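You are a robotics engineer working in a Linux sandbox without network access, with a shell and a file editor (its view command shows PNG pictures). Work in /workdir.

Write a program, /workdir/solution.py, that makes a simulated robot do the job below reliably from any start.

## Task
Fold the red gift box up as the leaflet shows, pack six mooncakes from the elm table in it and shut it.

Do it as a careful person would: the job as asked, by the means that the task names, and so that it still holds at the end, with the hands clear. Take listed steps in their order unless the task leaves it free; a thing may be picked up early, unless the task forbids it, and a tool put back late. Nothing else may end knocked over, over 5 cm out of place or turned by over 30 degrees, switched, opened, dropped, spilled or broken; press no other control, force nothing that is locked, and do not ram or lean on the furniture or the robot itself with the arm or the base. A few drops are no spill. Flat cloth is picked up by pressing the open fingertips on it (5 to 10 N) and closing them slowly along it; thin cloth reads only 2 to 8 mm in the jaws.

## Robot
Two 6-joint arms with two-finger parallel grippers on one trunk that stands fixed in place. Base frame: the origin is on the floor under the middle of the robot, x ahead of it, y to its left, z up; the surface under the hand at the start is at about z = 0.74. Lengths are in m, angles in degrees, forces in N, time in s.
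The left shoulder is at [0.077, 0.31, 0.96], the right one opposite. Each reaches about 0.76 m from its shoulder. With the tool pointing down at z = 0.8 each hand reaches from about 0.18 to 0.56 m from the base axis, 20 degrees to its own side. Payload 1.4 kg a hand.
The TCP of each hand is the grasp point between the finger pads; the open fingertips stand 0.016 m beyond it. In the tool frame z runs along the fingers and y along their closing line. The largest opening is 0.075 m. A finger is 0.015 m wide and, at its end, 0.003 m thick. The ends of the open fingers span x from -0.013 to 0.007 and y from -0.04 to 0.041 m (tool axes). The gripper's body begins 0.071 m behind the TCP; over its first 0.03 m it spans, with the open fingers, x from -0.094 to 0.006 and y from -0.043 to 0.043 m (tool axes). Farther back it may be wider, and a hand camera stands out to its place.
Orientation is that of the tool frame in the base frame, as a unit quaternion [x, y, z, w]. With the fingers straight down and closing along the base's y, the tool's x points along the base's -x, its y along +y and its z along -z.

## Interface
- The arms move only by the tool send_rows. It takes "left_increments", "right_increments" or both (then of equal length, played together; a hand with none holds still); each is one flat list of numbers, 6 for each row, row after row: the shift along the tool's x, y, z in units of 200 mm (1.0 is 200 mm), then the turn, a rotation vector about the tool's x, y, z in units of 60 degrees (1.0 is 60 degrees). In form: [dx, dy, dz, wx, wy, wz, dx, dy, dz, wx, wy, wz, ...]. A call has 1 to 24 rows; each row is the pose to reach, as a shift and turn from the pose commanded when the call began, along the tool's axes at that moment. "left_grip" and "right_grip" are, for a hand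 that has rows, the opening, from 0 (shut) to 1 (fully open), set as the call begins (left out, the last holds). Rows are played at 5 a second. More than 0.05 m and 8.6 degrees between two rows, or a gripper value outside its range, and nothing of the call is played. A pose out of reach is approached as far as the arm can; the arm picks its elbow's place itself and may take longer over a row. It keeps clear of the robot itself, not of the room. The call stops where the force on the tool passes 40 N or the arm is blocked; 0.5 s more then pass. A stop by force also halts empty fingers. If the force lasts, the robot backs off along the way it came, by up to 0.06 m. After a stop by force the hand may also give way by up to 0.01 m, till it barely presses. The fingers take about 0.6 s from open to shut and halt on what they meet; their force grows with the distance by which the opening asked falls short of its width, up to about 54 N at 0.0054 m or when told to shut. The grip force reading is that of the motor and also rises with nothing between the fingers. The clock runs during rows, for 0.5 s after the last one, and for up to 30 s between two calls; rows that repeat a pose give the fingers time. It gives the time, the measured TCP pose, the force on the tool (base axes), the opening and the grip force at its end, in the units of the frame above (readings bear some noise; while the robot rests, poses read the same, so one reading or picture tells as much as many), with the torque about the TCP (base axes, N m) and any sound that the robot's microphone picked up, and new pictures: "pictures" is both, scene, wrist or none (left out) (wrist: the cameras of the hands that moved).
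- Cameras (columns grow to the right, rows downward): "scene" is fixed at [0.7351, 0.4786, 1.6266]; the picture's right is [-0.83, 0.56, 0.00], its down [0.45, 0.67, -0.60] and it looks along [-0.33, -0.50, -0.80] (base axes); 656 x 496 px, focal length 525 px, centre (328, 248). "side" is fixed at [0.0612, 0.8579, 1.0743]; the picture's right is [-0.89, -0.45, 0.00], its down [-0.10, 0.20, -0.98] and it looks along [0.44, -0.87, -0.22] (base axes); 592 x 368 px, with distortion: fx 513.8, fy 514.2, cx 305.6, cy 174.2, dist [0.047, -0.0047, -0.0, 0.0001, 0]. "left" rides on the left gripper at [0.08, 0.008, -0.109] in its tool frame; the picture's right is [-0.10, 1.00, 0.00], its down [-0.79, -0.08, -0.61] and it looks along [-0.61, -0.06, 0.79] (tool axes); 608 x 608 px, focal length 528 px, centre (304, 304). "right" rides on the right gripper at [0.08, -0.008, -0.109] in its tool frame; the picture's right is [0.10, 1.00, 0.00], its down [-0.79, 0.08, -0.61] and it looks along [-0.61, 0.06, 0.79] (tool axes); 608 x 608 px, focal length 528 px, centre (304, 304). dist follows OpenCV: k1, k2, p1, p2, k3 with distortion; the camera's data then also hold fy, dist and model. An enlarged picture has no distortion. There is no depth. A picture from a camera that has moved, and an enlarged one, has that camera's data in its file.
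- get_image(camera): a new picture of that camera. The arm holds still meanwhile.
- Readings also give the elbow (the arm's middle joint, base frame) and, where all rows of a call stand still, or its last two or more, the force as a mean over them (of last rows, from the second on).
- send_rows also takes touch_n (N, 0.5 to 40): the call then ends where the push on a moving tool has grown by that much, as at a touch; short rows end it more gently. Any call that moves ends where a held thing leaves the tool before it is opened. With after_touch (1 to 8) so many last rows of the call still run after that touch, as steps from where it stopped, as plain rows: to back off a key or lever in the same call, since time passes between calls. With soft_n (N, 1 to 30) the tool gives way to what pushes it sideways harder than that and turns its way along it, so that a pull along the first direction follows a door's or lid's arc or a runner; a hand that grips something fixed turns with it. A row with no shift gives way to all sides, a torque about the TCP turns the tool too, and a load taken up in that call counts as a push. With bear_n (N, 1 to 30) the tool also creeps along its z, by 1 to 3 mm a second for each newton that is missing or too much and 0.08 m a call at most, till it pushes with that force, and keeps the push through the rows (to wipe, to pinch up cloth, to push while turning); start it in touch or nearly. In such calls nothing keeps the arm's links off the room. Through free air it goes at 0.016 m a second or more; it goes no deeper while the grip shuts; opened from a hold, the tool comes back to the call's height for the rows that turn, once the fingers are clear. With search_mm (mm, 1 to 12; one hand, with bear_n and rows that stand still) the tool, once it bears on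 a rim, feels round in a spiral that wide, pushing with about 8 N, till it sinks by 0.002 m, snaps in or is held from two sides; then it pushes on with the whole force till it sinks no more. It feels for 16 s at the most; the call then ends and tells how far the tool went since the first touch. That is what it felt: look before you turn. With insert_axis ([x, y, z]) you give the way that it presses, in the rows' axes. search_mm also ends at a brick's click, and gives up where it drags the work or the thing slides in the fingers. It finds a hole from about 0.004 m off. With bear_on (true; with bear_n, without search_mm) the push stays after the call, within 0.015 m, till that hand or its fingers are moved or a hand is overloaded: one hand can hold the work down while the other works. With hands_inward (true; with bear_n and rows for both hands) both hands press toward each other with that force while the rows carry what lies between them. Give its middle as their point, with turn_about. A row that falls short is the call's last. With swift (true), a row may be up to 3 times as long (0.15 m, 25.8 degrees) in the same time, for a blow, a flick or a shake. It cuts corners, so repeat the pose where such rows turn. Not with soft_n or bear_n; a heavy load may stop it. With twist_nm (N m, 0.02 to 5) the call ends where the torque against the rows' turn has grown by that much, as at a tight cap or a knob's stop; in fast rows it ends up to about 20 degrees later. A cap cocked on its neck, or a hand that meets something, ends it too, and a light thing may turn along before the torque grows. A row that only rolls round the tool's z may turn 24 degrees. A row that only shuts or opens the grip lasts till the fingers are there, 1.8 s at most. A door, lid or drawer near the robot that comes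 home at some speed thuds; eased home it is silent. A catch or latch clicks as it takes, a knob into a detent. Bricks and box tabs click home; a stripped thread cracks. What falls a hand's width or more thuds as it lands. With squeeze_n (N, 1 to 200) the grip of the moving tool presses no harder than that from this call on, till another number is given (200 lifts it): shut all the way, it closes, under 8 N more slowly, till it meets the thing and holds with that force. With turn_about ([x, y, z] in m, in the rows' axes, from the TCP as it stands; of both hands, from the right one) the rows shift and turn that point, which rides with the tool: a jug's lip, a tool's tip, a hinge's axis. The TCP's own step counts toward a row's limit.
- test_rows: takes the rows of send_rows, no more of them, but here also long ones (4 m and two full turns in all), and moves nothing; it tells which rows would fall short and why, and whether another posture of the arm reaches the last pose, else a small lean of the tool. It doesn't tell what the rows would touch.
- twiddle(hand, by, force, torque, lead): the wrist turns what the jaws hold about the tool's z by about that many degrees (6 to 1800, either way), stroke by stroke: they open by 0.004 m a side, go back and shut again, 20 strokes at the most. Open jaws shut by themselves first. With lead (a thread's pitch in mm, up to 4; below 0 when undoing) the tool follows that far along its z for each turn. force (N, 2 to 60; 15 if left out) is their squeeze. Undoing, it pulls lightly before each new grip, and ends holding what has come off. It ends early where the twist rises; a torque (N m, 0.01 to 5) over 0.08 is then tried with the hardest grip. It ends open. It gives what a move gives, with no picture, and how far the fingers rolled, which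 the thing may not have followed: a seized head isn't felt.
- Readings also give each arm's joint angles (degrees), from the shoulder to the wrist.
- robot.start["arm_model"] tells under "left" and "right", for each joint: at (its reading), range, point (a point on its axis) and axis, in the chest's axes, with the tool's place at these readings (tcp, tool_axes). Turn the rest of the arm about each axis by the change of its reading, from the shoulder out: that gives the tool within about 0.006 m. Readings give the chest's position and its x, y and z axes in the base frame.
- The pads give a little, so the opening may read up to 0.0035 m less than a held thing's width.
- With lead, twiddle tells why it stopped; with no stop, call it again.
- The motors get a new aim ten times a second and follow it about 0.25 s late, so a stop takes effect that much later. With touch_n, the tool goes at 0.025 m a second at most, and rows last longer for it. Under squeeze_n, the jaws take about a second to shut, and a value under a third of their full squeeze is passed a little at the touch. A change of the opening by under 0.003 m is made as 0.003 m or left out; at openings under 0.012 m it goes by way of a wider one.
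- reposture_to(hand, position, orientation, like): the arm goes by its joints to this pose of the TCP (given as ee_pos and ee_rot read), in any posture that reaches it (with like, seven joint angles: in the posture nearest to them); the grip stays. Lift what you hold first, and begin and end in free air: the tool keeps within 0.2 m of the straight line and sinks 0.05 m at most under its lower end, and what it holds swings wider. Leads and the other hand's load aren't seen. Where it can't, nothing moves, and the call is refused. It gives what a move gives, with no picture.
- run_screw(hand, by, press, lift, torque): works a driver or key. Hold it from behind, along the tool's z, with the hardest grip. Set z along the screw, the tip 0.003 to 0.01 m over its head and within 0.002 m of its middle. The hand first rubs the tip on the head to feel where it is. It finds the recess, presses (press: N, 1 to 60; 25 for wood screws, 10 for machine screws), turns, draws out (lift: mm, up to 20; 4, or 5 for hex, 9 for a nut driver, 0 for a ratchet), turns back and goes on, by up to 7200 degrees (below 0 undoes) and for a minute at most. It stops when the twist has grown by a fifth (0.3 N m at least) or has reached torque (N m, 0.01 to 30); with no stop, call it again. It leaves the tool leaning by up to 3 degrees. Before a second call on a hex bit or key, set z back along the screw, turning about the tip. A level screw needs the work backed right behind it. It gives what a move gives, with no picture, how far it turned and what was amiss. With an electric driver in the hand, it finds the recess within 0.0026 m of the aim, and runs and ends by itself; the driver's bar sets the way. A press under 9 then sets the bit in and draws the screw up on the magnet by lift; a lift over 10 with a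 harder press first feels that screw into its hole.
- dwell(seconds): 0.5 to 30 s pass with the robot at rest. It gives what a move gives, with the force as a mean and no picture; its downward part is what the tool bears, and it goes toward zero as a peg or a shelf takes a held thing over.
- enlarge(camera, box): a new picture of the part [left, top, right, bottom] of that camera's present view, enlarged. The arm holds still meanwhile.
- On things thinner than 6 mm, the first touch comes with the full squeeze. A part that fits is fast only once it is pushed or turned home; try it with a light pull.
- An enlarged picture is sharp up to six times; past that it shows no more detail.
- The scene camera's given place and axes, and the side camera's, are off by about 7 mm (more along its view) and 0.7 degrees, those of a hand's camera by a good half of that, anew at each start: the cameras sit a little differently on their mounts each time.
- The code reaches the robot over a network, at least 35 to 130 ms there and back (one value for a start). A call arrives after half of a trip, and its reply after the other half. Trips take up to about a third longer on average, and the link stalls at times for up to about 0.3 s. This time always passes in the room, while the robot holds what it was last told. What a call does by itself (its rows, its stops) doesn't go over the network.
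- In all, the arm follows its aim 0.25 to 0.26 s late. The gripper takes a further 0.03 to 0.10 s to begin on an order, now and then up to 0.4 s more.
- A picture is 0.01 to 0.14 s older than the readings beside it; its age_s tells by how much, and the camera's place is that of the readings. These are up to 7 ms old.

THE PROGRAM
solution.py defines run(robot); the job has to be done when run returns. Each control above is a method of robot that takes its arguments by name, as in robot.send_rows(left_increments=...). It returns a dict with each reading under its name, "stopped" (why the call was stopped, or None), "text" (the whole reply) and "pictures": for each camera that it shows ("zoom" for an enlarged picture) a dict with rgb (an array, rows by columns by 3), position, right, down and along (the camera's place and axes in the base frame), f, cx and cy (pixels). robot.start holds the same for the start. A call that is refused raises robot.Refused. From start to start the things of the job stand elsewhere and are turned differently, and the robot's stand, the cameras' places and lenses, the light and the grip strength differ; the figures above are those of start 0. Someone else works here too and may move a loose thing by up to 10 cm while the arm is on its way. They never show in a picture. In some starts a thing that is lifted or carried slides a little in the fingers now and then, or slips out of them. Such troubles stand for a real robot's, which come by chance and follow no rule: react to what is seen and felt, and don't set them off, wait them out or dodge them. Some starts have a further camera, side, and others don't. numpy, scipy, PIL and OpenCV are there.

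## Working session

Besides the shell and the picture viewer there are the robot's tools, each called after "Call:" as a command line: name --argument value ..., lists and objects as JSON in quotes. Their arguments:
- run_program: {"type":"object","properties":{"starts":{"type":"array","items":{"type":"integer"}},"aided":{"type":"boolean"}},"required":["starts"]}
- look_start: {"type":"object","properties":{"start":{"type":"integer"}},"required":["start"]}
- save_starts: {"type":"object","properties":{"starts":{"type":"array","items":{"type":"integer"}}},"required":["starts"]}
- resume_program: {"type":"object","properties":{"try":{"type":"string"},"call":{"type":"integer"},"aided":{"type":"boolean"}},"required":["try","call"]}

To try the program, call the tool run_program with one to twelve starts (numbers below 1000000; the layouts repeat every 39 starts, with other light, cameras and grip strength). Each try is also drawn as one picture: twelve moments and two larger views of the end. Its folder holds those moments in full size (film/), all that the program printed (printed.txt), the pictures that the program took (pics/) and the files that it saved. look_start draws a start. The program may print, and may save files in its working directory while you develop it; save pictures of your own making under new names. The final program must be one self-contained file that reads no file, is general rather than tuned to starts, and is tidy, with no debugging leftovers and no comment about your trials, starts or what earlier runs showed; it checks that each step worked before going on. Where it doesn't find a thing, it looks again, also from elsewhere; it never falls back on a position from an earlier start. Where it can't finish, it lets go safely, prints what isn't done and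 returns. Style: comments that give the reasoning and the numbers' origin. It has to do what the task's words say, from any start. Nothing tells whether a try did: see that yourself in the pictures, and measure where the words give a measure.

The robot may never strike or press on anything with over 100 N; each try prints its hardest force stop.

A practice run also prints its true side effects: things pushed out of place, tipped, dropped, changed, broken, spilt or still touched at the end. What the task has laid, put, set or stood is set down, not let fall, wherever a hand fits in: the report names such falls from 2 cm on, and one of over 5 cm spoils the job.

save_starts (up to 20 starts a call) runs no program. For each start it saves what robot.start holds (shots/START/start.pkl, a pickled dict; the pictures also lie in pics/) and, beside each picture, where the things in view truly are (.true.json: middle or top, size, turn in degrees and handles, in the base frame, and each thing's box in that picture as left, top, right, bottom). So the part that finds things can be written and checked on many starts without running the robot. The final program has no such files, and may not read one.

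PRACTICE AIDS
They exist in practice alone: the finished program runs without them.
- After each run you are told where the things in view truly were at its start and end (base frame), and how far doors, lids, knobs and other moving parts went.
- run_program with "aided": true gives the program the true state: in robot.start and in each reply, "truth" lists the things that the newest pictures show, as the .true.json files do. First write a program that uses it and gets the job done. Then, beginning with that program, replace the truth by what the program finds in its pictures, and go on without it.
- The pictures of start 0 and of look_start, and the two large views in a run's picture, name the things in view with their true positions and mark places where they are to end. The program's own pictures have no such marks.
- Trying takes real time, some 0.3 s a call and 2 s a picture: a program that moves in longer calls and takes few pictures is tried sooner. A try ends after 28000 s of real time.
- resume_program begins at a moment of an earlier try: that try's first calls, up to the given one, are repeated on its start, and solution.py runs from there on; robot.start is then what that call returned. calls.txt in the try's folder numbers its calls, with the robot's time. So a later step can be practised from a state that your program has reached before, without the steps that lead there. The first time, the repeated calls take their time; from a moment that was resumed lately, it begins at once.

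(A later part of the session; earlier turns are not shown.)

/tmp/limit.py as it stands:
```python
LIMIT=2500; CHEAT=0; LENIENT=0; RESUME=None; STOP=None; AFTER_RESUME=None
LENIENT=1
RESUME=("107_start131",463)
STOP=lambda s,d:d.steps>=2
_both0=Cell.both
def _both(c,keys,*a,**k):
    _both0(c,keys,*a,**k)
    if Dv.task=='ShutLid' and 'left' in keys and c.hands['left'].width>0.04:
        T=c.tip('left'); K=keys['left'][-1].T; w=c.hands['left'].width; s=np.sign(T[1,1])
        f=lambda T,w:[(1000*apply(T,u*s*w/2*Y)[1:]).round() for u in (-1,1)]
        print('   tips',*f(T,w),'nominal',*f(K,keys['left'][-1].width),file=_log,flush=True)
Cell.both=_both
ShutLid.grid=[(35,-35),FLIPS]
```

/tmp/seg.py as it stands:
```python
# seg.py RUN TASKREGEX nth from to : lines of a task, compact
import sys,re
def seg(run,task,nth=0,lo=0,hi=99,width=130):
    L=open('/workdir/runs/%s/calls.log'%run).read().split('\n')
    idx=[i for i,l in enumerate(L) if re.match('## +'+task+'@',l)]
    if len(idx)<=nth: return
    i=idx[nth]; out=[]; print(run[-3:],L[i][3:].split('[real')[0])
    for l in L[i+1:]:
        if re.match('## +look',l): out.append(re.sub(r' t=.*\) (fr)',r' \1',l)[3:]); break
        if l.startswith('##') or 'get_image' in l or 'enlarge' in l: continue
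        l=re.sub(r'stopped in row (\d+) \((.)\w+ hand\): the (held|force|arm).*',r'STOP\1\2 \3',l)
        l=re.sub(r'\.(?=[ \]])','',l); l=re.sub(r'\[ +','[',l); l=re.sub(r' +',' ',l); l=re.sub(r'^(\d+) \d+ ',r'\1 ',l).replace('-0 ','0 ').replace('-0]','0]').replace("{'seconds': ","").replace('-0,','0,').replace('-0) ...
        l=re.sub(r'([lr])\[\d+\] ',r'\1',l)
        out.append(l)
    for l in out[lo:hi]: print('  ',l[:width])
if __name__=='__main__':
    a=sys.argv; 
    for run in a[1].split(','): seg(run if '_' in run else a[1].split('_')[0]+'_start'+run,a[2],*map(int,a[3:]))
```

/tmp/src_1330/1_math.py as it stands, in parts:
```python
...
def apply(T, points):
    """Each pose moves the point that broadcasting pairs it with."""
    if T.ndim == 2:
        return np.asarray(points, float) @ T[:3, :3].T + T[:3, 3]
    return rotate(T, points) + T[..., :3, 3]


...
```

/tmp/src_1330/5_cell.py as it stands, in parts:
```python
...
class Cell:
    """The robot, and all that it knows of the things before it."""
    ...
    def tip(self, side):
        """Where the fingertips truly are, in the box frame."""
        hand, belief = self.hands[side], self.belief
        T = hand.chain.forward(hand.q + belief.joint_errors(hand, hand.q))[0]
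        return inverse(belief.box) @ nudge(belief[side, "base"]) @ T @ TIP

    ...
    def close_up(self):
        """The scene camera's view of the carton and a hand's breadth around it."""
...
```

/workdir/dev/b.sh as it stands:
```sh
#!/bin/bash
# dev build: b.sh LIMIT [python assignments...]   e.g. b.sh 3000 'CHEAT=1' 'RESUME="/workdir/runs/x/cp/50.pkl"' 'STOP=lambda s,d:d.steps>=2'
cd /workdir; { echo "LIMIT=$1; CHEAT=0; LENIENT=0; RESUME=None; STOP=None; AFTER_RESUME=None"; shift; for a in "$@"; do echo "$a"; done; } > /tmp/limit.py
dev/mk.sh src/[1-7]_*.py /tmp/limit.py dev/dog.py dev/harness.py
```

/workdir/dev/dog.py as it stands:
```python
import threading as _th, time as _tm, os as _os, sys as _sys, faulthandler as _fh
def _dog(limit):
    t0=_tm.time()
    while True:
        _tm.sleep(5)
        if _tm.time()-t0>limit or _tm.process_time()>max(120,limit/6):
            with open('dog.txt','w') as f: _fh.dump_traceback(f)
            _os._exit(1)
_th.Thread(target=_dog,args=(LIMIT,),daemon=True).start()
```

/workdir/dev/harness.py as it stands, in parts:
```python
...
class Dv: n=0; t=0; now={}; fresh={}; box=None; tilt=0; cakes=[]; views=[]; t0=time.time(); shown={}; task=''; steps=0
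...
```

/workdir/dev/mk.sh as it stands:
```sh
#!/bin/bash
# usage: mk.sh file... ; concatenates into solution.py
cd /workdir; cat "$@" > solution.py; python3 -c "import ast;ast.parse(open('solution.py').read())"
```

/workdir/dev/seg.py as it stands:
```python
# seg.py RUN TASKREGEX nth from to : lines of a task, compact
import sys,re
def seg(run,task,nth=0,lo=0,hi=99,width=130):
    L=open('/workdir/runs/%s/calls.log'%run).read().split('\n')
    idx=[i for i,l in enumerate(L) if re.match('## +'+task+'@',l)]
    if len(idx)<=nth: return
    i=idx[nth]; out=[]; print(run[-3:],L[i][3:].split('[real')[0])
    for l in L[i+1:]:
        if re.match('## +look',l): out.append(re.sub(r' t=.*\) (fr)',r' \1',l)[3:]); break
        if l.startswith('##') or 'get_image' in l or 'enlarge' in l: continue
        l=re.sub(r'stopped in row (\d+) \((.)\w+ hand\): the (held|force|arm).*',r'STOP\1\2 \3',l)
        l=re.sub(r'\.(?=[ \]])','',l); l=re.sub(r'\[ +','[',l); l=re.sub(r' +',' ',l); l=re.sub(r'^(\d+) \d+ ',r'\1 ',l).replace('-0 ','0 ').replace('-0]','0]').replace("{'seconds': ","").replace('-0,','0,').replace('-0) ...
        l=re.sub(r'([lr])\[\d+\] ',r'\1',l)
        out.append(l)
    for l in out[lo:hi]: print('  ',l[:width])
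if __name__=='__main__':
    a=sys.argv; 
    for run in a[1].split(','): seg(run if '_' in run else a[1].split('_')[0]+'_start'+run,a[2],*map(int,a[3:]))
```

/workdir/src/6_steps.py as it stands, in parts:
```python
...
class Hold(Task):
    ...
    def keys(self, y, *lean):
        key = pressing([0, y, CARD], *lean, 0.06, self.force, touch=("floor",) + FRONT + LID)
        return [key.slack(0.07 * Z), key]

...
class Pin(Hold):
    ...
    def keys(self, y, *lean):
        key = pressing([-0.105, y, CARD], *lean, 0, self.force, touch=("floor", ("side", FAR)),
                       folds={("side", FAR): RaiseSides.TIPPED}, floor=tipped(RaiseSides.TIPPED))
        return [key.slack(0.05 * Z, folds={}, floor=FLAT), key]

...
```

```bash
cd /workdir; sed -n 136,440p src/6_steps.py
```

```text
# The helping hand. The blank weighs next to nothing, so all but the sides need it held down.

class Hold(Task):
    """Both open fingertips bear on card that still lies flat."""

    def __init__(self, cell, places, force, tilts=(0, 15, 30)):
        super().__init__(cell)
        self.grid, self.force = [places, tilts, AZIMUTHS, (0, 180)], force

    def keys(self, y, *lean):
        key = pressing([0, y, CARD], *lean, 0.06, self.force, touch=("floor",) + FRONT + LID)
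        return [key.slack(0.07 * Z), key]

    def cost(self, y, tilt, azimuth, roll):
        return tilt / 300 + (tilt == 0 and roll > 0)

    def take_hold(self, way):
        self.cell.land(way.side, self.keys(*way.how)[1])

    def release(self, way):
        above, key = self.keys(*way.how)
        self.cell.do(way.side, key.slack(), above)

    def leave(self, way, rival):
        self.release(way)
        self.cell.travel({way.side: self.cell.lookouts(way.side, rival.swept)[0]})


class Pin(Hold):
    """The shut fingers bear on the far side, near enough to its crease to keep it flat while the floor tips."""

    def __init__(self, cell):
        super().__init__(cell, (0.045, 0.02, -0.02, -0.045), 16)
        self.grid[1:] = (5, 20, 35), AZIMUTHS, (0, -90, 90)

    def keys(self, y, *lean):
        key = pressing([-0.105, y, CARD], *lean, 0, self.force, touch=("floor", ("side", FAR)),
                       folds={("side", FAR): RaiseSides.TIPPED}, floor=tipped(RaiseSides.TIPPED))
        return [key.slack(0.05 * Z, folds={}, floor=FLAT), key]

    def cost(self, y, tilt, azimuth, roll):
        return tilt / 300


class Clamp(Hold):
    """The jaws hold the finished front wall, which is stiff, from above."""

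    THICKNESS = 9.4 * MM

    def __init__(self, cell):
        Task.__init__(self, cell)
        self.grid = [SLANTS, FLIPS, (0, -0.04, 0.04)]

    def keys(self, slant, flip, along):
        key = beak("front", (83, 26), (24, 0), (0, 0), slant, flip, along=along)
        return [key.but(0.05 * Z), key]

    def cost(self, slant, flip, along):
        return abs(slant) / 300 + 2 * abs(along)

    def take_hold(self, way):
        key = self.keys(*way.how)[1]
        self.cell.do(way.side, key, hold=1)
        self.cell.pinch(way.side, key, self.THICKNESS)

    def release(self, way):
        self.cell.let_go(way.side, self.keys(*way.how)[1], 0.024)


# ------------------------------------------------------------------------------------------------
# The leaflet's steps. Each one says what it expects of the creases; the next look finds the truth.

def tipped(angle):
    """The floor's motion when it tips about the far side's crease."""
    return spin(HINGES["side", FAR], -angle)


class RaiseSides(Task):
    """Lift the near edge with the far side pinned: that creases both sides, so that fingers get behind them."""

    TIPPED = 57
    grid = [((30, 30), (38, 22)), (55, 74), (0, -0.03, 0.03), (-30, 30), FLIPS]
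    together = [(np.s_[:LIFT_KEYS + 1], ALL)]

    def __init__(self, cell):
        super().__init__(cell)
        self.helper = Pin(cell)

    def keys(self, lift, release, *how):
        near, far, (tilt, lean) = ("side", NEAR), ("side", FAR), lift
        bite = Bite(near, *how)
        eased = bite.held({near: release}, 0.022)
        return (bite.lift(lambda u: ({near: 5 * u, far: tilt * u}, tipped(tilt * u)), lean, 4, (0.9, 1.5))
                + [bite.held({near: a, far: self.TIPPED}, 0.022, tipped(b)) for a, b in ((20, self.TIPPED), (50, 20), (80, 6))]
                + [bite.held({near: 95}, 0.022, force=-4 * Z), eased, eased.but(back=0.05, width=0.03)])

    def cost(self, lift, release, *how):
        """The side is best let go where it will rest, but near the robot's beam the hand can't lie so flat."""
        return (release - 55) / 150

    def do(self, way, aid):
        cell, side, keys = self.cell, way.side, self.approach(way, aid)
        take_edge(cell, side, keys)
        keys = keys[LIFT_KEYS:]
        cell.do(side, keys[0])
        cell.wait(7)
        self.helper.leave(aid, way)
        cell.belief.expect({("side", NEAR): 53, ("side", FAR): 28})
        cell.do(side, *keys[1:3])
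        cell.do(side, keys[3], pace=SLOW)
        cell.wait(4)
        cell.do(side, keys[4])
        cell.let_go(side, keys[4], 0.03)


class FoldSide(Task):
    """Pinch a side from above and lay it over onto the floor; pressed down, the table takes the reaction.

    A side that leans out holds its front ear up, and the front wall's rim would jam on that. Once the
    ears are in, they meet the floor just past square, so then the side is only held upright for a while.
    """

    grid = [(0, -0.045, 0.045), SLANTS, FLIPS]

    def __init__(self, cell, s, ears_in=False):
        self.cell, self.panel, self.name = cell, ("side", s), ("upright" if ears_in else "side", s)
        self.over = 92 if ears_in else OVER + 2

    def keys(self, *how, out=SIDE_HOLD):
        bite = Bite(self.panel, *how)
        start, eased = astride(bite, self.folds), bite.held({self.panel: 88}, out + 0.002)
        return ([start.slack((0.065 - start.T[2, 3]) * Z), start]
                + [bite.held({self.panel: a}, out, force=-4 * Z) for a in np.linspace(min(self.over, 105), self.over, 3)]
                + [eased, eased.but(back=0.05, width=0.03)])

    def cost(self, along, slant, flip):
        return abs(slant) / 400 + abs(along)

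    def do(self, way, aid):
        cell, side, s = self.cell, way.side, self.panel[1]
        self.approach(way, aid)
        keys = self.keys(*way.how, out=take_side(cell, side, Bite(self.panel, *way.how)))
        # Flat ears meet the floor before the side is quite over, and stay bent back a little.
        cell.belief.expect({self.panel: 87, **{(ear, s): -12 for ear in EARS if self.folds[ear, s] < 20}})
        cell.do(side, *keys[2:5])
        cell.wait(SETTING)
        cell.do(side, keys[5])
        cell.let_go(side, keys[5], 0.03)


class FoldTab(Task):
    """An ear or a wing: the jaws come round it, shut, turn it over, bring it back to square and open."""

    lag, setting = 0, SETTING

    def do(self, way, aid):
        cell, side, keys = self.cell, way.side, self.approach(way, aid)
        cell.do(side, keys[1], hold=1)
        cell.pinch(side, keys[2])
        over = motion_of(self.name, keys[5].folds)
        farther = over @ spin(HINGES[self.name], self.lag) @ inverse(over)
        cell.belief.expect({self.name: 0.58 * (keys[5].folds[self.name] + self.lag)})
        cell.do(side, *keys[3:5], keys[5].but(T=farther @ keys[5].T), pace=(0.012, 7.5, 12))
        cell.check_grip(side)
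        cell.wait(self.setting)
        cell.do(side, keys[6], pace=(0.02, 7.5, 12))
        cell.let_go(side, keys[6], 0.022)
        self.helper.release(aid)


class FoldEar(FoldTab):
    """The wrist may start part of the way round, with the jaws opened wider, to spare its roll."""

    def __init__(self, cell, name):
        self.cell, self.name = cell, name
        # At a pinch the front wall pushes its ears home as it rises; the back wall would jam on its own.
        self.grid = [(OVER,) if name[0] == "back ear" else (OVER, 135), (0, 12, 24, 36), FLIPS, (0, 18, 34)]
        folds = self.folds
        places = (-0.1, -0.135) * (abs(folds["front"]) < 8) + (0.16, 0.19, 0.22) * (abs(folds["back"] + folds["lid"]) < 8)
        self.helper = Hold(cell, places or (0,), 16)

    def keys(self, over, lean, flip, ahead):
        wall, rest = PANELS[self.name][0], self.folds[self.name]
        bite = Bite(self.name, 0, -self.name[1] * PANELS[self.name][2][0] * (90 - lean), flip)
        # A finger's heel slopes out at 36 degrees. Where it faces the crease, it has to clear the side.
        out = 0.024 + 0.017 * np.tan(np.radians(36 - lean)) * (bite.axes(bite.slant)[:, 0] @ bite.out > 0)

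        def at(angle, width=0.004):
            return bite.held({wall: self.folds[wall], self.name: angle}, out, width=width)

        first, skew = rest + ahead, np.tan(np.radians(ahead))
        start = at(first, 0.028 + 0.03 * skew)
        start = start.but(-flip * start.T[:3, 1] * (out + 0.004) * skew, folds={})
        return ([start.but(back=0.05), start] + [at(a) for a in np.linspace(first, over, 4)]
                + [at(86), at(86, 0.022).but(back=0.05)])

    def cost(self, over, lean, flip, ahead):
        return (OVER - over) / 40 + ahead / 200 + lean / 400


class CreaseRim(Task):
    """Crease the rim before the wall goes up: it is the stiffer of the two creases and would stay flat."""

    sides = ("left",)
    grid = [(12, 20), (0, -0.018, 0.018), (-30, 30), FLIPS]
    together = [(np.s_[:LIFT_KEYS + 1], ALL)]
    # The front, rim and inner creases, and the push inward and down. With the front wall upright
    # against the sides, the push bends the rim more than the crease beyond it; then the wall is laid
    # down again over it.
    STAGES = ((70, 10, 9, 1, 4), (82, 13, 13, 1, 4), (90, 16, 15, 2.5, 10), (90, 22, 17, 4.5, 18), (86, 38, 14, 4, 16),
              (60, 62, 14, 0, 12), (30, 88, 12, 0, 10), (4, 112, 10, 0, 11), (28, 58, 4, 0, 0))

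    def __init__(self, cell):
        super().__init__(cell)
        self.helper = Hold(cell, (0.025, 0.046), 22)

    def keys(self, lean, *how):
        def shape(u):
            return {"front": 58 * u, "rim": 9 * min(u / 0.45, 1), "inner": 7 * min(u / 0.45, 1)}, FLAT

        bite = Bite("inner", *how)
        keys = [bite.held(dict(zip(FRONT, stage)), 0.024, force=stage[3] * Y - stage[4] * Z) for stage in self.STAGES]
        return bite.lift(shape, lean, 4.5, (4, 2.5)) + keys + [keys[-1].but(back=0.05, width=0.03)]

    def do(self, way, aid):
        cell, side, keys = self.cell, way.side, self.approach(way, aid)
        take_edge(cell, side, keys)
        keys = keys[LIFT_KEYS:]
        cell.do(side, keys[0], pace=SLOW)
        self.helper.leave(aid, way)
        cell.belief.expect({"front": 23, "rim": 63, "inner": 3})
        for key in keys[1:-2]:
            cell.do(side, key, pace=CREEP, hold=1)
        cell.wait(SETTING)
        cell.do(side, keys[-2])
        cell.let_go(side, keys[-2], 0.03)


class RollFront(Task):
    """The outer finger pushes the front wall upright; the other rides on the inner wall and rolls it down.

    While the inner wall slopes by less than some 55 degrees, its edge would stick to the pad, so the
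    jaws narrow before the fingertip has slid past it. From 62 degrees on the tabs scrape over the floor
    and lever the rim up. Higher up, the pad's friction would stop that, so the jaws shut low.
    """

    sides = ("left",)
    grid = [SLANTS[:5], FLIPS]
    # The outer fingertip, the way to the other, the push, and the creases as they then are.
    STAGES = (((162, 65), (27, 36), (0, 0), ()), ((162, 11), (27, 36), (0, 0), ()), ((140, 11), (27, 36), (0, 0), ()),
              ((120, 17), (27, 36), (1, 0), (36, 68, 4)), ((97, 21), (27, 36), (2, 0), (50, 70, 4)),
              ((85, 24), (27, 36), (5, 0), (70, 65, 4)), ((76, 26), (27, 36), (6, 0), (90, 60, 3)),
              ((76, 26), (32, 27), (6, -1), (90, 75, 4)), ((76, 25), (33, 17), (6, -3), (90, 92, 8)),
              ((76, 23), (33, 9), (6, -4), (90, 96, 25)), ((76, 19), (30.6, 5), (5, -5), (90, 97, 35)),
              ((76, 16), (27.7, 3), (4, -5), (90, 97, 45)), ((76, 6), (28, 0), (3, -5), (90, 97, 55)),
              ((76, 6), (24, 0), (2, -3), (90, 92, 66)), ((76, 6), (19, 0), (1, -2), (90, 82, 86)),
              ((77, 6), (13, 0), (0, -1), (90, 70, 108)))

    def __init__(self, cell):
        super().__init__(cell)
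        self.helper = Hold(cell, (0.04, 0.058), 16, (0, 15, 30, 42))

    def keys(self, slant, flip):
        keys = [beak("front", *stage[:3], slant, flip, zip(FRONT, stage[3])) for stage in self.STAGES]
        top = keys[-1].but(0.02 * Z, force=-21 * Z)
        return keys + [top, top.but([0, 0.002, 0.018], width=0, force=-18 * Z)]

    def cost(self, slant, flip):
        return abs(slant) / 200

    def do(self, way, aid):
        cell, side, (*keys, top, rim), extra = self.cell, way.side, self.approach(way, aid), 0
        cell.do(side, *keys[1:3])
        cell.do(side, *keys[3:7], pace=CREEP, hold=2)
        for key in keys[7:]:
            for go in range(6):
                cell.do(side, key.but(force=key.force - extra * Z), pace=CREEP, hold=1, grip=key.width if go else None)
                # An ear that stands proud holds the roof up, and with it the hand; that takes more push.
                high, wide = cell.tip(side)[2, 3] - key.T[2, 3], cell.hands[side].width - key.width
                extra = np.clip(extra + 500 * (high - 0.002), 0, 17)
                if go and high < 0.004 and wide < 0.002:
                    break
                if go > 1 and wide > 0.004 and key.width < 0.026:
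                    raise Trouble("the inner wall has jammed")
        cell.belief.expect({**LOCKED, "rim": 72, "inner": 106})
        for squeeze in (17, 25, 34):
            if cell.clicks < 2:
                self.lock(side, keys[-1], top, squeeze)
        cell.let_go(side, top)
        if cell.clicks < 2:
            # The tabs may be in the slots' mouths by now, and then a press on the rim sends them home.
            cell.do(side, rim.slack(0.012 * Z), grip=0, hold=2)
            cell.land(side, rim)
            cell.wait(1)
            cell.do(side, rim.slack(), rim.slack(0.03 * Z))
        self.helper.release(aid)
        if cell.clicks < 2:
            raise Trouble("the tabs haven't clicked")

    def lock(self, side, low, top, squeeze):
        """Squeezed flat, the inner wall has its tabs over their slots; a push from higher up drags them in.

        For that the outer pad has to slide, so this second squeeze is light. On a stiff wall the jaws
        may overshoot the force that is asked; then they take hold anew.
        """
```

```bash
cd /workdir; for f in runs/10[037]_start*/out.txt; do awk -v f=$(basename $(dirname $f)) '/^[A-Za-z0-9]+@[0-9]+ /{t=$1" "$2" "$3} /TROUBLE/{s=$0; sub(/ *TROUBLE@[0-9]+ /,"",s); print f, t, substr(s,1,60)}' $f; done | sed 's/_start/:/' | cut -c1-110
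```

```text
100:63 sF@102 0.87 left stopped in row 11 (left hand): the force on the tool passed 
100:64 sF@60 0.50 right the right jaws don't hold what they should in ['do:1818', 't
100:64 sF@85 0.63 left the box isn't where it was in ['do:1817', 'approach:1540', '
100:64 sF@96 0.45 left the box isn't where it was in ['do:1817', 'approach:1540', '
100:64 sF@106 0.51 left the box isn't where it was in ['do:1817', 'approach:1540', '
100:64 c1@402 1.02 left the left jaws don't hold what they should in ['do:2486', 'pi
100:65 RaiseSides@20 0.59 left stopped in row 2 (right hand): the force on the tool passed 
100:65 RollFront@240 0.71 left the tabs haven't clicked in ['do:1966']
100:65 RollFront@315 0.44 left the tabs haven't clicked in ['do:1966']
100:65 RollFront@380 0.44 left the tabs haven't clicked in ['do:1966']
100:65 RollFront@446 0.37 left the tabs haven't clicked in ['do:1966']
100:65 RollFront@523 0.39 left the tabs haven't clicked in ['do:1966']
100:68 RaiseSides@20 0.90 left the left jaws don't hold what they should in ['do:1779', 'ta
100:76 c1@332 1.02 left the left jaws don't hold what they should in ['do:2486', 'pi
100:92 RaiseSides@29 0.53 left the left jaws don't hold what they should in ['do:1779', 'ta
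100:92 RaiseSides@50 0.42 left the left jaws don't hold what they should in ['do:1779', 'ta
100:92 c3@456 1.04 left what was held has left the jaws in ['do:2488', 'do:1231', 'b
103:117 ShutLid@542 0.44 left the box isn't where it was in ['do:2181', 'g:2725', 'g:2709'
103:119 RollFront@228 0.34 left the tabs haven't clicked in ['do:1975']
103:122 c4@443 1.02 right a cake isn't where it was in ['do:2490']
103:123 RollFront@248 0.65 left stopped in row 2 (left hand): the force on the tool passed i
103:124 c5@453 0.76 right the right jaws don't hold what they should in ['do:2495', 'p
103:124 c5@466 0.66 right stopped in row 9 (right hand): the arm was blocked; the comm
103:124 c6@489 0.58 right stopped in row 9 (right hand): the arm was blocked; the comm
103:64 sF@60 0.48 right the right jaws don't hold what they should in ['do:1823', 't
103:64 RollFront@210 0.58 left the tabs haven't clicked in ['do:1975']
103:64 RollFront@289 0.52 left the tabs haven't clicked in ['do:1975']
103:64 c4@565 1.02 right the right jaws don't hold what they should in ['do:2495', 'p
107:125 RaiseSides@38 0.38 left the left jaws don't hold what they should in ['do:1786', 'ta
107:125 RaiseSides@68 0.43 left the left jaws don't hold what they should in ['do:1786', 'ta
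107:125 RollFront@265 0.50 left stopped in row 3 (right hand): the arm was blocked (hand on 
107:127 RaiseSides@38 0.69 left the left jaws don't hold what they should in ['do:1786', 'ta
107:127 beF@144 0.59 right a pose is out of reach in ['do:1846', 'do:1234', 'both:1229'
107:127 beF@158 0.47 right a pose is out of reach in ['do:1846', 'do:1234', 'both:1229'
107:127 ShutLid@539 0.45 left the box isn't where it was in ['do:2194', 'g:2739', 'g:2723'
107:129 RaiseSides@29 0.68 left the left jaws don't hold what they should in ['do:1786', 'ta
107:129 c6@467 0.02 right the right jaws don't hold what they should in ['do:2508', 'p
107:129 c6@478 -0.03 right the right jaws don't hold what they should in ['do:2508', 'p
107:130 c6@426 0.76 right what was held has left the jaws in ['do:2510', 'do:1234', 'b
107:130 ShutLid@477 0.50 left the box isn't where it was in ['do:2194', 'g:2739', 'g:2723'
107:130 ShutLid@499 0.49 left the box isn't where it was in ['do:2194', 'g:2739', 'g:2723'
107:132 c1@358 1.02 left the left jaws don't hold what they should in ['do:2508', 'pi
107:132 ShutLid@476 0.72 left the box isn't where it was in ['do:2194', 'g:2739', 'g:2723'
107:133 RollFront@205 0.52 left the tabs haven't clicked in ['do:1981']
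107:133 RollFront@303 0.53 left the tabs haven't clicked in ['do:1981']
107:133 RollFront@387 0.39 left the tabs haven't clicked in ['do:1981']
107:134 RaiseSides@29 0.75 left the left jaws don't hold what they should in ['do:1786', 'ta
107:134 RollFront@225 0.45 left stopped in row 3 (right hand): the arm was blocked; the comm
```

```bash
cd /workdir; python3 dev/seg.py 107_start125,127,129,134 RaiseSides 0 0 16 170; python3 dev/seg.py 107_start126,128 RaiseSides 0 0 13 170; grep -h -A1 "^RaiseSides" runs/10[037]_start*/out.txt | grep -v "^--" | cut -c1-90 | paste - - | cut -c1-110
```

```text
125 RaiseSides@38 0.38 left ((30, 30), 74, 0.03, -30, 1) (0.045, 35, 270, 0)  
   39 l[116 -32 56] w70.0 F[2 -2 1] r[-103 47 56] w0.0 F[3 3 0] B(0,4,-1) 
   41 r[-105 45 3] w0.0 F[1 1 15] B(-1,3,-1) 
   43 l[116 -33 -1] w70.0 F[2 0 0] B(-1,3,0) 
   44 l[104 -32 0] w70.3 F[2 1 1] B(-1,3,0) 
   45 l[78 -28 33] w60.4 F[-1 0 -1] B(0,3,0) 
   46 l[70 -35 44] w60.4 F[0 1 -1] B(0,3,0) 
   47 l[76 -30 49] w45.2 F[2 0 0] B(0,3,0) 
   48 l[77 -31 95] w30.4 F[-2 0 0] B(0,3,0) 
   49 l[72 -33 144] w19.1 F[-2 -1 0] B(0,3,0) 
   50 l[60 -34 125] w19.1 F[0 0 0] B(0,3,0) 
   51 l[71 -32 116] w0.0 F[0 0 1] B(0,3,0) 
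   52 l[70 -33 116] w24.1 F[1 -1 0] B(0,3,0) 
   53 l[99 -61 157] w24.1 F[0 1 -1] B(0,3,0) 
   54 r[-113 40 7] w24.1 F[-1 0 1] B(2,4,0) 
   55 r[-105 76 49] w24.1 F[-2 -3 -1] B(2,4,0) 
   56 l[230 -113 241] w74.9 F[0 -1 1] r[28 271 243] w74.9 F[0 -1 0] B(2,4,0) 
127 RaiseSides@38 0.69 left ((38, 22), 74, 0, -30, 1) (0.045, 35, 300, 0)  
   39 l[118 -2 56] w69.7 F[1 0 -1] r[-100 42 54] w0.0 F[0 1 0] B(0,-2,1) 
   40 dwell 3.5} 
   42 r[-106 47 2] w0.0 F[2 0 16] B(0,-2,0) 
   44 l[114 -2 0] w69.7 F[1 0 5] B(-1,-2,0) 
   45 l[111 -2 1] w69.7 F[11 0 6] B(-1,-2,0) 
   46 l[88 3 24] w59.8 F[1 1 -2] B(0,-2,0) 
   47 l[71 1 41] w59.8 F[-1 1 -1] B(0,-2,0) 
   48 l[78 5 47] w44.5 F[-2 1 -1] B(0,-2,0) 
   49 l[74 3 106] w29.6 F[1 0 0] B(0,-2,0) 
   50 l[55 -1 159] w18.7 F[1 -1 -1] B(0,-2,0) 
   51 l[44 -1 142] w18.7 F[0 0 1] B(0,-2,0) 
   52 l[55 0 133] w0.0 F[-1 0 1] B(0,-2,0) 
   53 l[54 0 130] w24.1 F[1 0 0] B(0,-2,0) 
   54 l[74 -30 175] w24.1 F[-1 1 0] B(0,-2,0) 
   55 r[-107 45 7] w24.1 F[1 -1 -1] B(1,-1,-1) 
   56 r[-124 76 48] w24.1 F[-2 -1 0] B(1,-1,-1) 
129 RaiseSides@29 0.68 left ((30, 30), 55, 0.03, -30, 1) (0.02, 20, 270, 0)  
   30 l[113 -31 56] w69.8 F[2 0 0] r[-107 20 56] w0.0 F[0 1 0] B(-5,-9,1) 
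   32 r[-103 22 -1] w0.0 F[-2 -3 15] B(-4,-9,1) 
   34 l[116 -32 -2] w69.8 F[0 0 2] B(-5,-9,1) 
   35 l[108 -32 -1] w69.9 F[4 0 3] B(-5,-9,1) 
   36 l[73 -28 35] w59.8 F[-1 1 0] B(-2,-9,1) 
   37 l[73 -36 41] w59.8 F[-2 0 0] B(-2,-9,1) 
   38 l[79 -33 49] w44.9 F[-1 0 -2] B(-2,-9,1) 
   39 l[80 -32 93] w29.8 F[-3 -1 -1] B(-2,-9,1) 
   40 l[74 -35 141] w18.9 F[-2 0 0] B(-2,-9,1) 
   41 l[63 -35 121] w18.9 F[2 0 1] B(-2,-9,1) 
   42 l[71 -33 115] w0.0 F[0 -2 0] B(-2,-9,1) 
   43 l[72 -32 113] w24.0 F[0 0 -1] B(-2,-9,1) 
   44 l[101 -61 154] w24.0 F[1 0 -1] B(-2,-9,1) 
   45 r[-106 20 4] w24.0 F[0 2 1] B(-1,-9,1) 
   46 r[-99 42 53] w24.0 F[-2 -1 0] B(-1,-9,1) 
   47 l[303 -102 242] w75.0 F[-1 0 1] r[25 236 239] w74.8 F[0 -1 -1] B(-1,-9,1) 
134 RaiseSides@29 0.75 left ((38, 22), 74, 0, -30, 1) (0.045, 20, 270, 0)  
   30 l[117 -3 56] w69.7 F[-1 1 1] r[-104 46 58] w0.0 F[0 -1 1] B(2,-3,0) 
   32 r[-107 45 3] w0.0 F[1 2 15] B(1,-3,-1) 
   34 l[114 -4 -1] w69.9 F[0 0 0] B(1,-5,0) 
   35 l[112 -4 0] w69.9 F[9 -1 3] B(1,-5,0) 
   36 l[79 6 31] w59.9 F[0 0 0] B(4,-5,1) 
   37 l[71 -2 42] w59.9 F[0 0 0] B(4,-5,1) 
   38 l[78 4 49] w44.9 F[-2 -1 -2] B(4,-5,1) 
   39 l[73 2 109] w30.0 F[-1 0 0] B(4,-5,1) 
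   40 l[55 -1 162] w18.9 F[2 0 -1] B(4,-5,1) 
   41 l[45 -1 144] w18.9 F[1 0 1] B(4,-5,1) 
   42 l[56 -1 137] w0.0 F[-1 0 0] B(4,-5,1) 
   43 l[57 0 136] w23.9 F[1 0 0] B(4,-5,1) 
   44 l[78 -29 182] w23.9 F[0 1 0] B(4,-5,1) 
   45 r[-111 40 6] w23.9 F[-2 -1 0] B(5,-5,1) 
   46 r[-107 62 57] w23.9 F[-1 -1 -2] B(5,-5,1) 
   47 l[207 -139 239] w74.8 F[1 1 -1] r[-3 241 242] w74.5 F[1 -1 0] B(5,-5,1) 
126 RaiseSides@38 0.69 left ((38, 22), 74, 0.03, -30, 1) (0.02, 35, 270, 0)  
   39 l[115 -32 55] w69.4 F[0 0 1] r[-104 20 57] w0.0 F[1 1 0] B(-8,-3,0) 
   41 r[-105 20 0] w0.0 F[-2 -2 15] B(-9,-3,0) 
   43 l[116 -34 4] w69.4 F[0 -1 7] B(-10,-2,1) 
   44 l[101 -35 5] w69.9 F[2 2 4] B(-10,-2,1) 
   45 l[104 -36 21] w59.9 F[2 -1 -2] B(-11,-3,0 t4) sF4 
   46 l[102 -36 31] w59.9 F[0 0 -2] B(-12,-3,0 t7) sF7 ba2 
   47 l[107 -32 38] w45.4 F[2 0 -2] B(-13,-4,0 t9) sF9 
   48 l[95 -35 99] w30.5 F[2 -1 -1] B(-22,-5,-1 t24) sF24 sN3 ba6 
   49 l[72 -36 150] w19.7 F[1 0 -1] B(-34,-5,-1 t37) sF37 ba10 
   50 l[63 -32 134] w19.7 F[3 0 0] B(-34,-5,-1 t38) 
   51 l[60 -30 136] w2.2 F[0 -1 0] B(-33,-5,-1 t37) sN28 
   52 l[19 -31 176] w1.9 F[2 0 -3] B(-51,-5,-1 t52) sN25 sF48 ba16 
   53 dwell 7} ba16 sN25 sF49
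128 RaiseSides@26 0.91 left ((38, 22), 74, 0.03, -30, 1) (0.045, 20, 270, 0)  
   27 l[115 -34 53] w69.9 F[0 1 0] r[-104 43 59] w0.0 F[2 1 0] B(-6,1,0) 
   28 dwell 3.5} 
   30 r[-104 45 0] w0.0 F[-1 -1 15] B(-6,0,0) 
   32 l[114 -33 4] w69.9 F[-2 1 6] B(-6,1,0) 
   33 l[102 -31 5] w70.2 F[5 0 3] B(-6,1,0) 
   34 l[104 -33 22] w60.6 F[1 0 0] B(-7,0,-1 t4) sF4 
   35 l[102 -33 28] w60.6 F[1 0 -1] B(-8,-1,-1 t6) sF6 ba2 
   36 l[108 -30 38] w44.9 F[3 -1 0] B(-10,-1,-2 t9) sF9 
   37 l[98 -33 94] w30.2 F[3 -1 -1] B(-17,-2,-2 t23) sN3 sF23 ba6 wF2 
   38 l[69 -34 150] w19.4 F[-2 0 -1] B(-31,-2,-3 t39) sF39 ba11 wF5 
   39 l[60 -33 135] w19.4 F[1 0 1] B(-32,-2,-3 t39) 
   40 l[60 -32 135] w2.0 F[0 0 3] B(-29,-2,-3 t37) sN28 
   41 l[20 -32 175] w2.0 F[2 -1 -4] B(-47,-1,-3 t52) sN26 sF51 ba17 wF8 
RaiseSides@29 0.89 right ((38, 22), 74, -0.03, 30, -1) (-0.045, 35, 90, 0)  [real 70 cpu 1	  look@56 t=114 v3 
RaiseSides@20 0.90 left ((38, 22), 74, 0.03, 30, -1) (0.045, 35, 300, 0)  [real 27 cpu 5]	  look@47 t=85 v3 0.
RaiseSides@20 0.59 left ((30, 30), 74, 0.03, -30, 1) (0.045, 35, 270, 0)  [real 29 cpu 5]	   call 27 stopped i
RaiseSides@44 0.79 left ((38, 22), 74, 0.03, -30, 1) (0.045, 5, 210, -90)  [real 72 cpu 9]	  look@72 t=125 v3 
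RaiseSides@20 0.77 right ((30, 30), 74, 0, 30, -1) (-0.045, 35, 90, 0)  [real 43 cpu 9]	  look@47 t=91 v3 0.8s
RaiseSides@20 0.90 left ((38, 22), 74, -0.03, -30, 1) (0.045, 35, 300, 0)  [real 47 cpu 10	  TROUBLE@33 the le
RaiseSides@41 0.90 left ((38, 22), 74, 0, -30, 1) (0.02, 35, 300, 0)  [real 82 cpu 11]	  look@68 t=124 v3 0.9s
RaiseSides@20 0.90 right ((38, 22), 74, -0.03, 30, -1) (-0.02, 35, 60, 0)  [real 28 cpu 5]	  look@47 t=78 v3 0
RaiseSides@20 0.90 left ((38, 22), 74, -0.03, -30, 1) (0.045, 35, 300, 0)  [real 38 cpu 10	  look@47 t=90 v3 0
RaiseSides@20 0.90 right ((38, 22), 74, 0.03, 30, -1) (-0.045, 35, 60, 90)  [real 32 cpu 5	  look@47 t=85 v3 0
RaiseSides@29 0.63 left ((30, 30), 74, 0.03, -30, 1) (0.045, 35, 270, 0)  [real 65 cpu 13]	  look@56 t=105 v3 
RaiseSides@29 0.53 left ((38, 22), 74, 0.03, -30, 1) (0.045, 5, 30, 90)  [real 67 cpu 9]	  TROUBLE@42 the left
RaiseSides@50 0.42 left ((30, 30), 74, 0.03, -30, 1) (0.045, 5, 210, -90)  [real 104 cpu 1	  TROUBLE@64 the le
RaiseSides@81 0.89 left ((38, 22), 74, 0, -30, 1) (0.045, 35, 300, 0)  [real 160 cpu 15]	  look@108 t=200 v3 0
RaiseSides@20 0.84 left ((30, 30), 55, 0.03, 30, -1) (0.045, 35, 300, 0)  [real 34 cpu 5]	  look@47 t=92 v3 0.
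RaiseSides@20 0.91 right ((30, 30), 55, -0.03, 30, -1) (-0.045, 35, 90, 0)  [real 40 cpu 9	  look@47 t=90 v3 0
RaiseSides@20 0.90 right ((38, 22), 74, 0, 30, -1) (-0.045, 35, 90, 0)  [real 33 cpu 4]	  look@47 t=89 v3 0.7s
RaiseSides@29 0.59 left ((30, 30), 74, 0.03, -30, 1) (0.045, 5, 210, -90)  [real 57 cpu 9]	  look@57 t=104 v3 
RaiseSides@35 0.67 right ((38, 22), 74, 0, 30, -1) (-0.045, 35, 90, 0)  [real 75 cpu 12]	  look@62 t=107 v3 0.
RaiseSides@29 0.83 left ((38, 22), 74, 0, -30, 1) (0.045, 35, 270, 0)  [real 69 cpu 11]	  look@56 t=108 v3 0.7
RaiseSides@20 0.90 right ((38, 22), 74, -0.03, 30, -1) (-0.045, 35, 90, 0)  [real 37 cpu 8	  look@47 t=84 v3 0
RaiseSides@20 0.81 left ((30, 30), 74, 0.03, -30, 1) (0.045, 5, 30, 90)  [real 32 cpu 4]	  look@48 t=90 v3 0.7
RaiseSides@20 0.90 left ((38, 22), 74, 0.03, 30, -1) (0.045, 35, 300, 0)  [real 34 cpu 5]	  look@47 t=87 v3 0.
RaiseSides@20 0.59 left ((30, 30), 74, 0.03, -30, 1) (0.045, 35, 270, 0)  [real 31 cpu 4]	  look@47 t=81 v3 0.
RaiseSides@38 0.38 left ((30, 30), 74, 0.03, -30, 1) (0.045, 35, 270, 0)  [real 80 cpu 15]	  TROUBLE@51 the le
RaiseSides@68 0.43 left ((38, 22), 74, 0.03, -30, 1) (0.045, 20, 270, 0)  [real 129 cpu 20	  TROUBLE@82 the le
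RaiseSides@90 0.20 left ((38, 22), 74, 0.03, -30, 1) (0.045, 35, 300, 0)  [real 167 cpu 21	  look@118 t=218 v3
RaiseSides@38 0.69 left ((38, 22), 74, 0.03, -30, 1) (0.02, 35, 270, 0)  [real 79 cpu 16]	  look@65 t=124 v3 0
RaiseSides@38 0.69 left ((38, 22), 74, 0, -30, 1) (0.045, 35, 300, 0)  [real 84 cpu 13]	  TROUBLE@52 the left 
RaiseSides@60 0.62 left ((38, 22), 74, 0.03, -30, 1) (0.045, 5, 210, -90)  [real 119 cpu 1	  look@88 t=172 v3 
RaiseSides@26 0.91 left ((38, 22), 74, 0.03, -30, 1) (0.045, 20, 270, 0)  [real 55 cpu 10]	  look@54 t=106 v3 
RaiseSides@29 0.68 left ((30, 30), 55, 0.03, -30, 1) (0.02, 20, 270, 0)  [real 56 cpu 12]	  TROUBLE@42 the lef
RaiseSides@50 0.75 left ((38, 22), 55, 0.03, -30, 1) (0.045, 20, 270, 0)  [real 90 cpu 13]	  look@77 t=143 v3 
RaiseSides@20 0.61 left ((38, 22), 74, 0.03, -30, 1) (0.045, 5, 270, 0)  [real 31 cpu 5]	  look@47 t=84 v3 1.0
RaiseSides@38 0.89 left ((38, 22), 74, 0, -30, 1) (0.045, 35, 300, 0)  [real 84 cpu 14]	  look@66 t=131 v3 0.9
RaiseSides@23 0.92 left ((30, 30), 55, -0.03, -30, 1) (0.045, 35, 300, 0)  [real 38 cpu 6]	  look@50 t=90 v3 1
RaiseSides@29 0.39 left ((30, 30), 74, 0.03, -30, 1) (0.045, 5, 210, -90)  [real 59 cpu 8]	  look@57 t=114 v3 
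RaiseSides@29 0.75 left ((38, 22), 74, 0, -30, 1) (0.045, 20, 270, 0)  [real 80 cpu 16]	  TROUBLE@42 the left 
RaiseSides@50 0.70 left ((38, 22), 74, 0.03, -30, 1) (0.02, 20, 270, 0)  [real 110 cpu 17]	  look@77 t=148 v3 
```

```bash
cd /workdir; cat > /tmp/exp.py <<'EOF'
_both0=Cell.both
def _both(c,keys,*a,**k):
    _both0(c,keys,*a,**k)
    for side in keys:
        if Dv.task=='RaiseSides' and c.hands[side].width>0.055 and c.tip(side)[2,3]<0.045:
            T=c.tip(side); K=keys[side][-1].T; w=c.hands[side].width; s=np.sign(T[0,1])
            f=lambda T,w:[(1000*apply(T,u*s*w/2*Y)).round() for u in (1,-1)]
            print('   tips',*f(T,w),'nominal',*f(K,keys[side][-1].width),'q',c.hands[side].q.round(),'cmd-q',(c.hands[side].command-c.hands[side].q),file=_log,flush=True)
            if T[2,3]<0.01: c.close_up()
Cell.both=_both
EOF
dev/b.sh 1200 'LENIENT=1' 'STOP=lambda s,d:d.task not in ("RaiseSides","Drag") or d.__dict__.get("rs") or (d.task=="RaiseSides" and setattr(d,"rs",1))' "$(cat /tmp/exp.py)"
```

```text
(no output)
```

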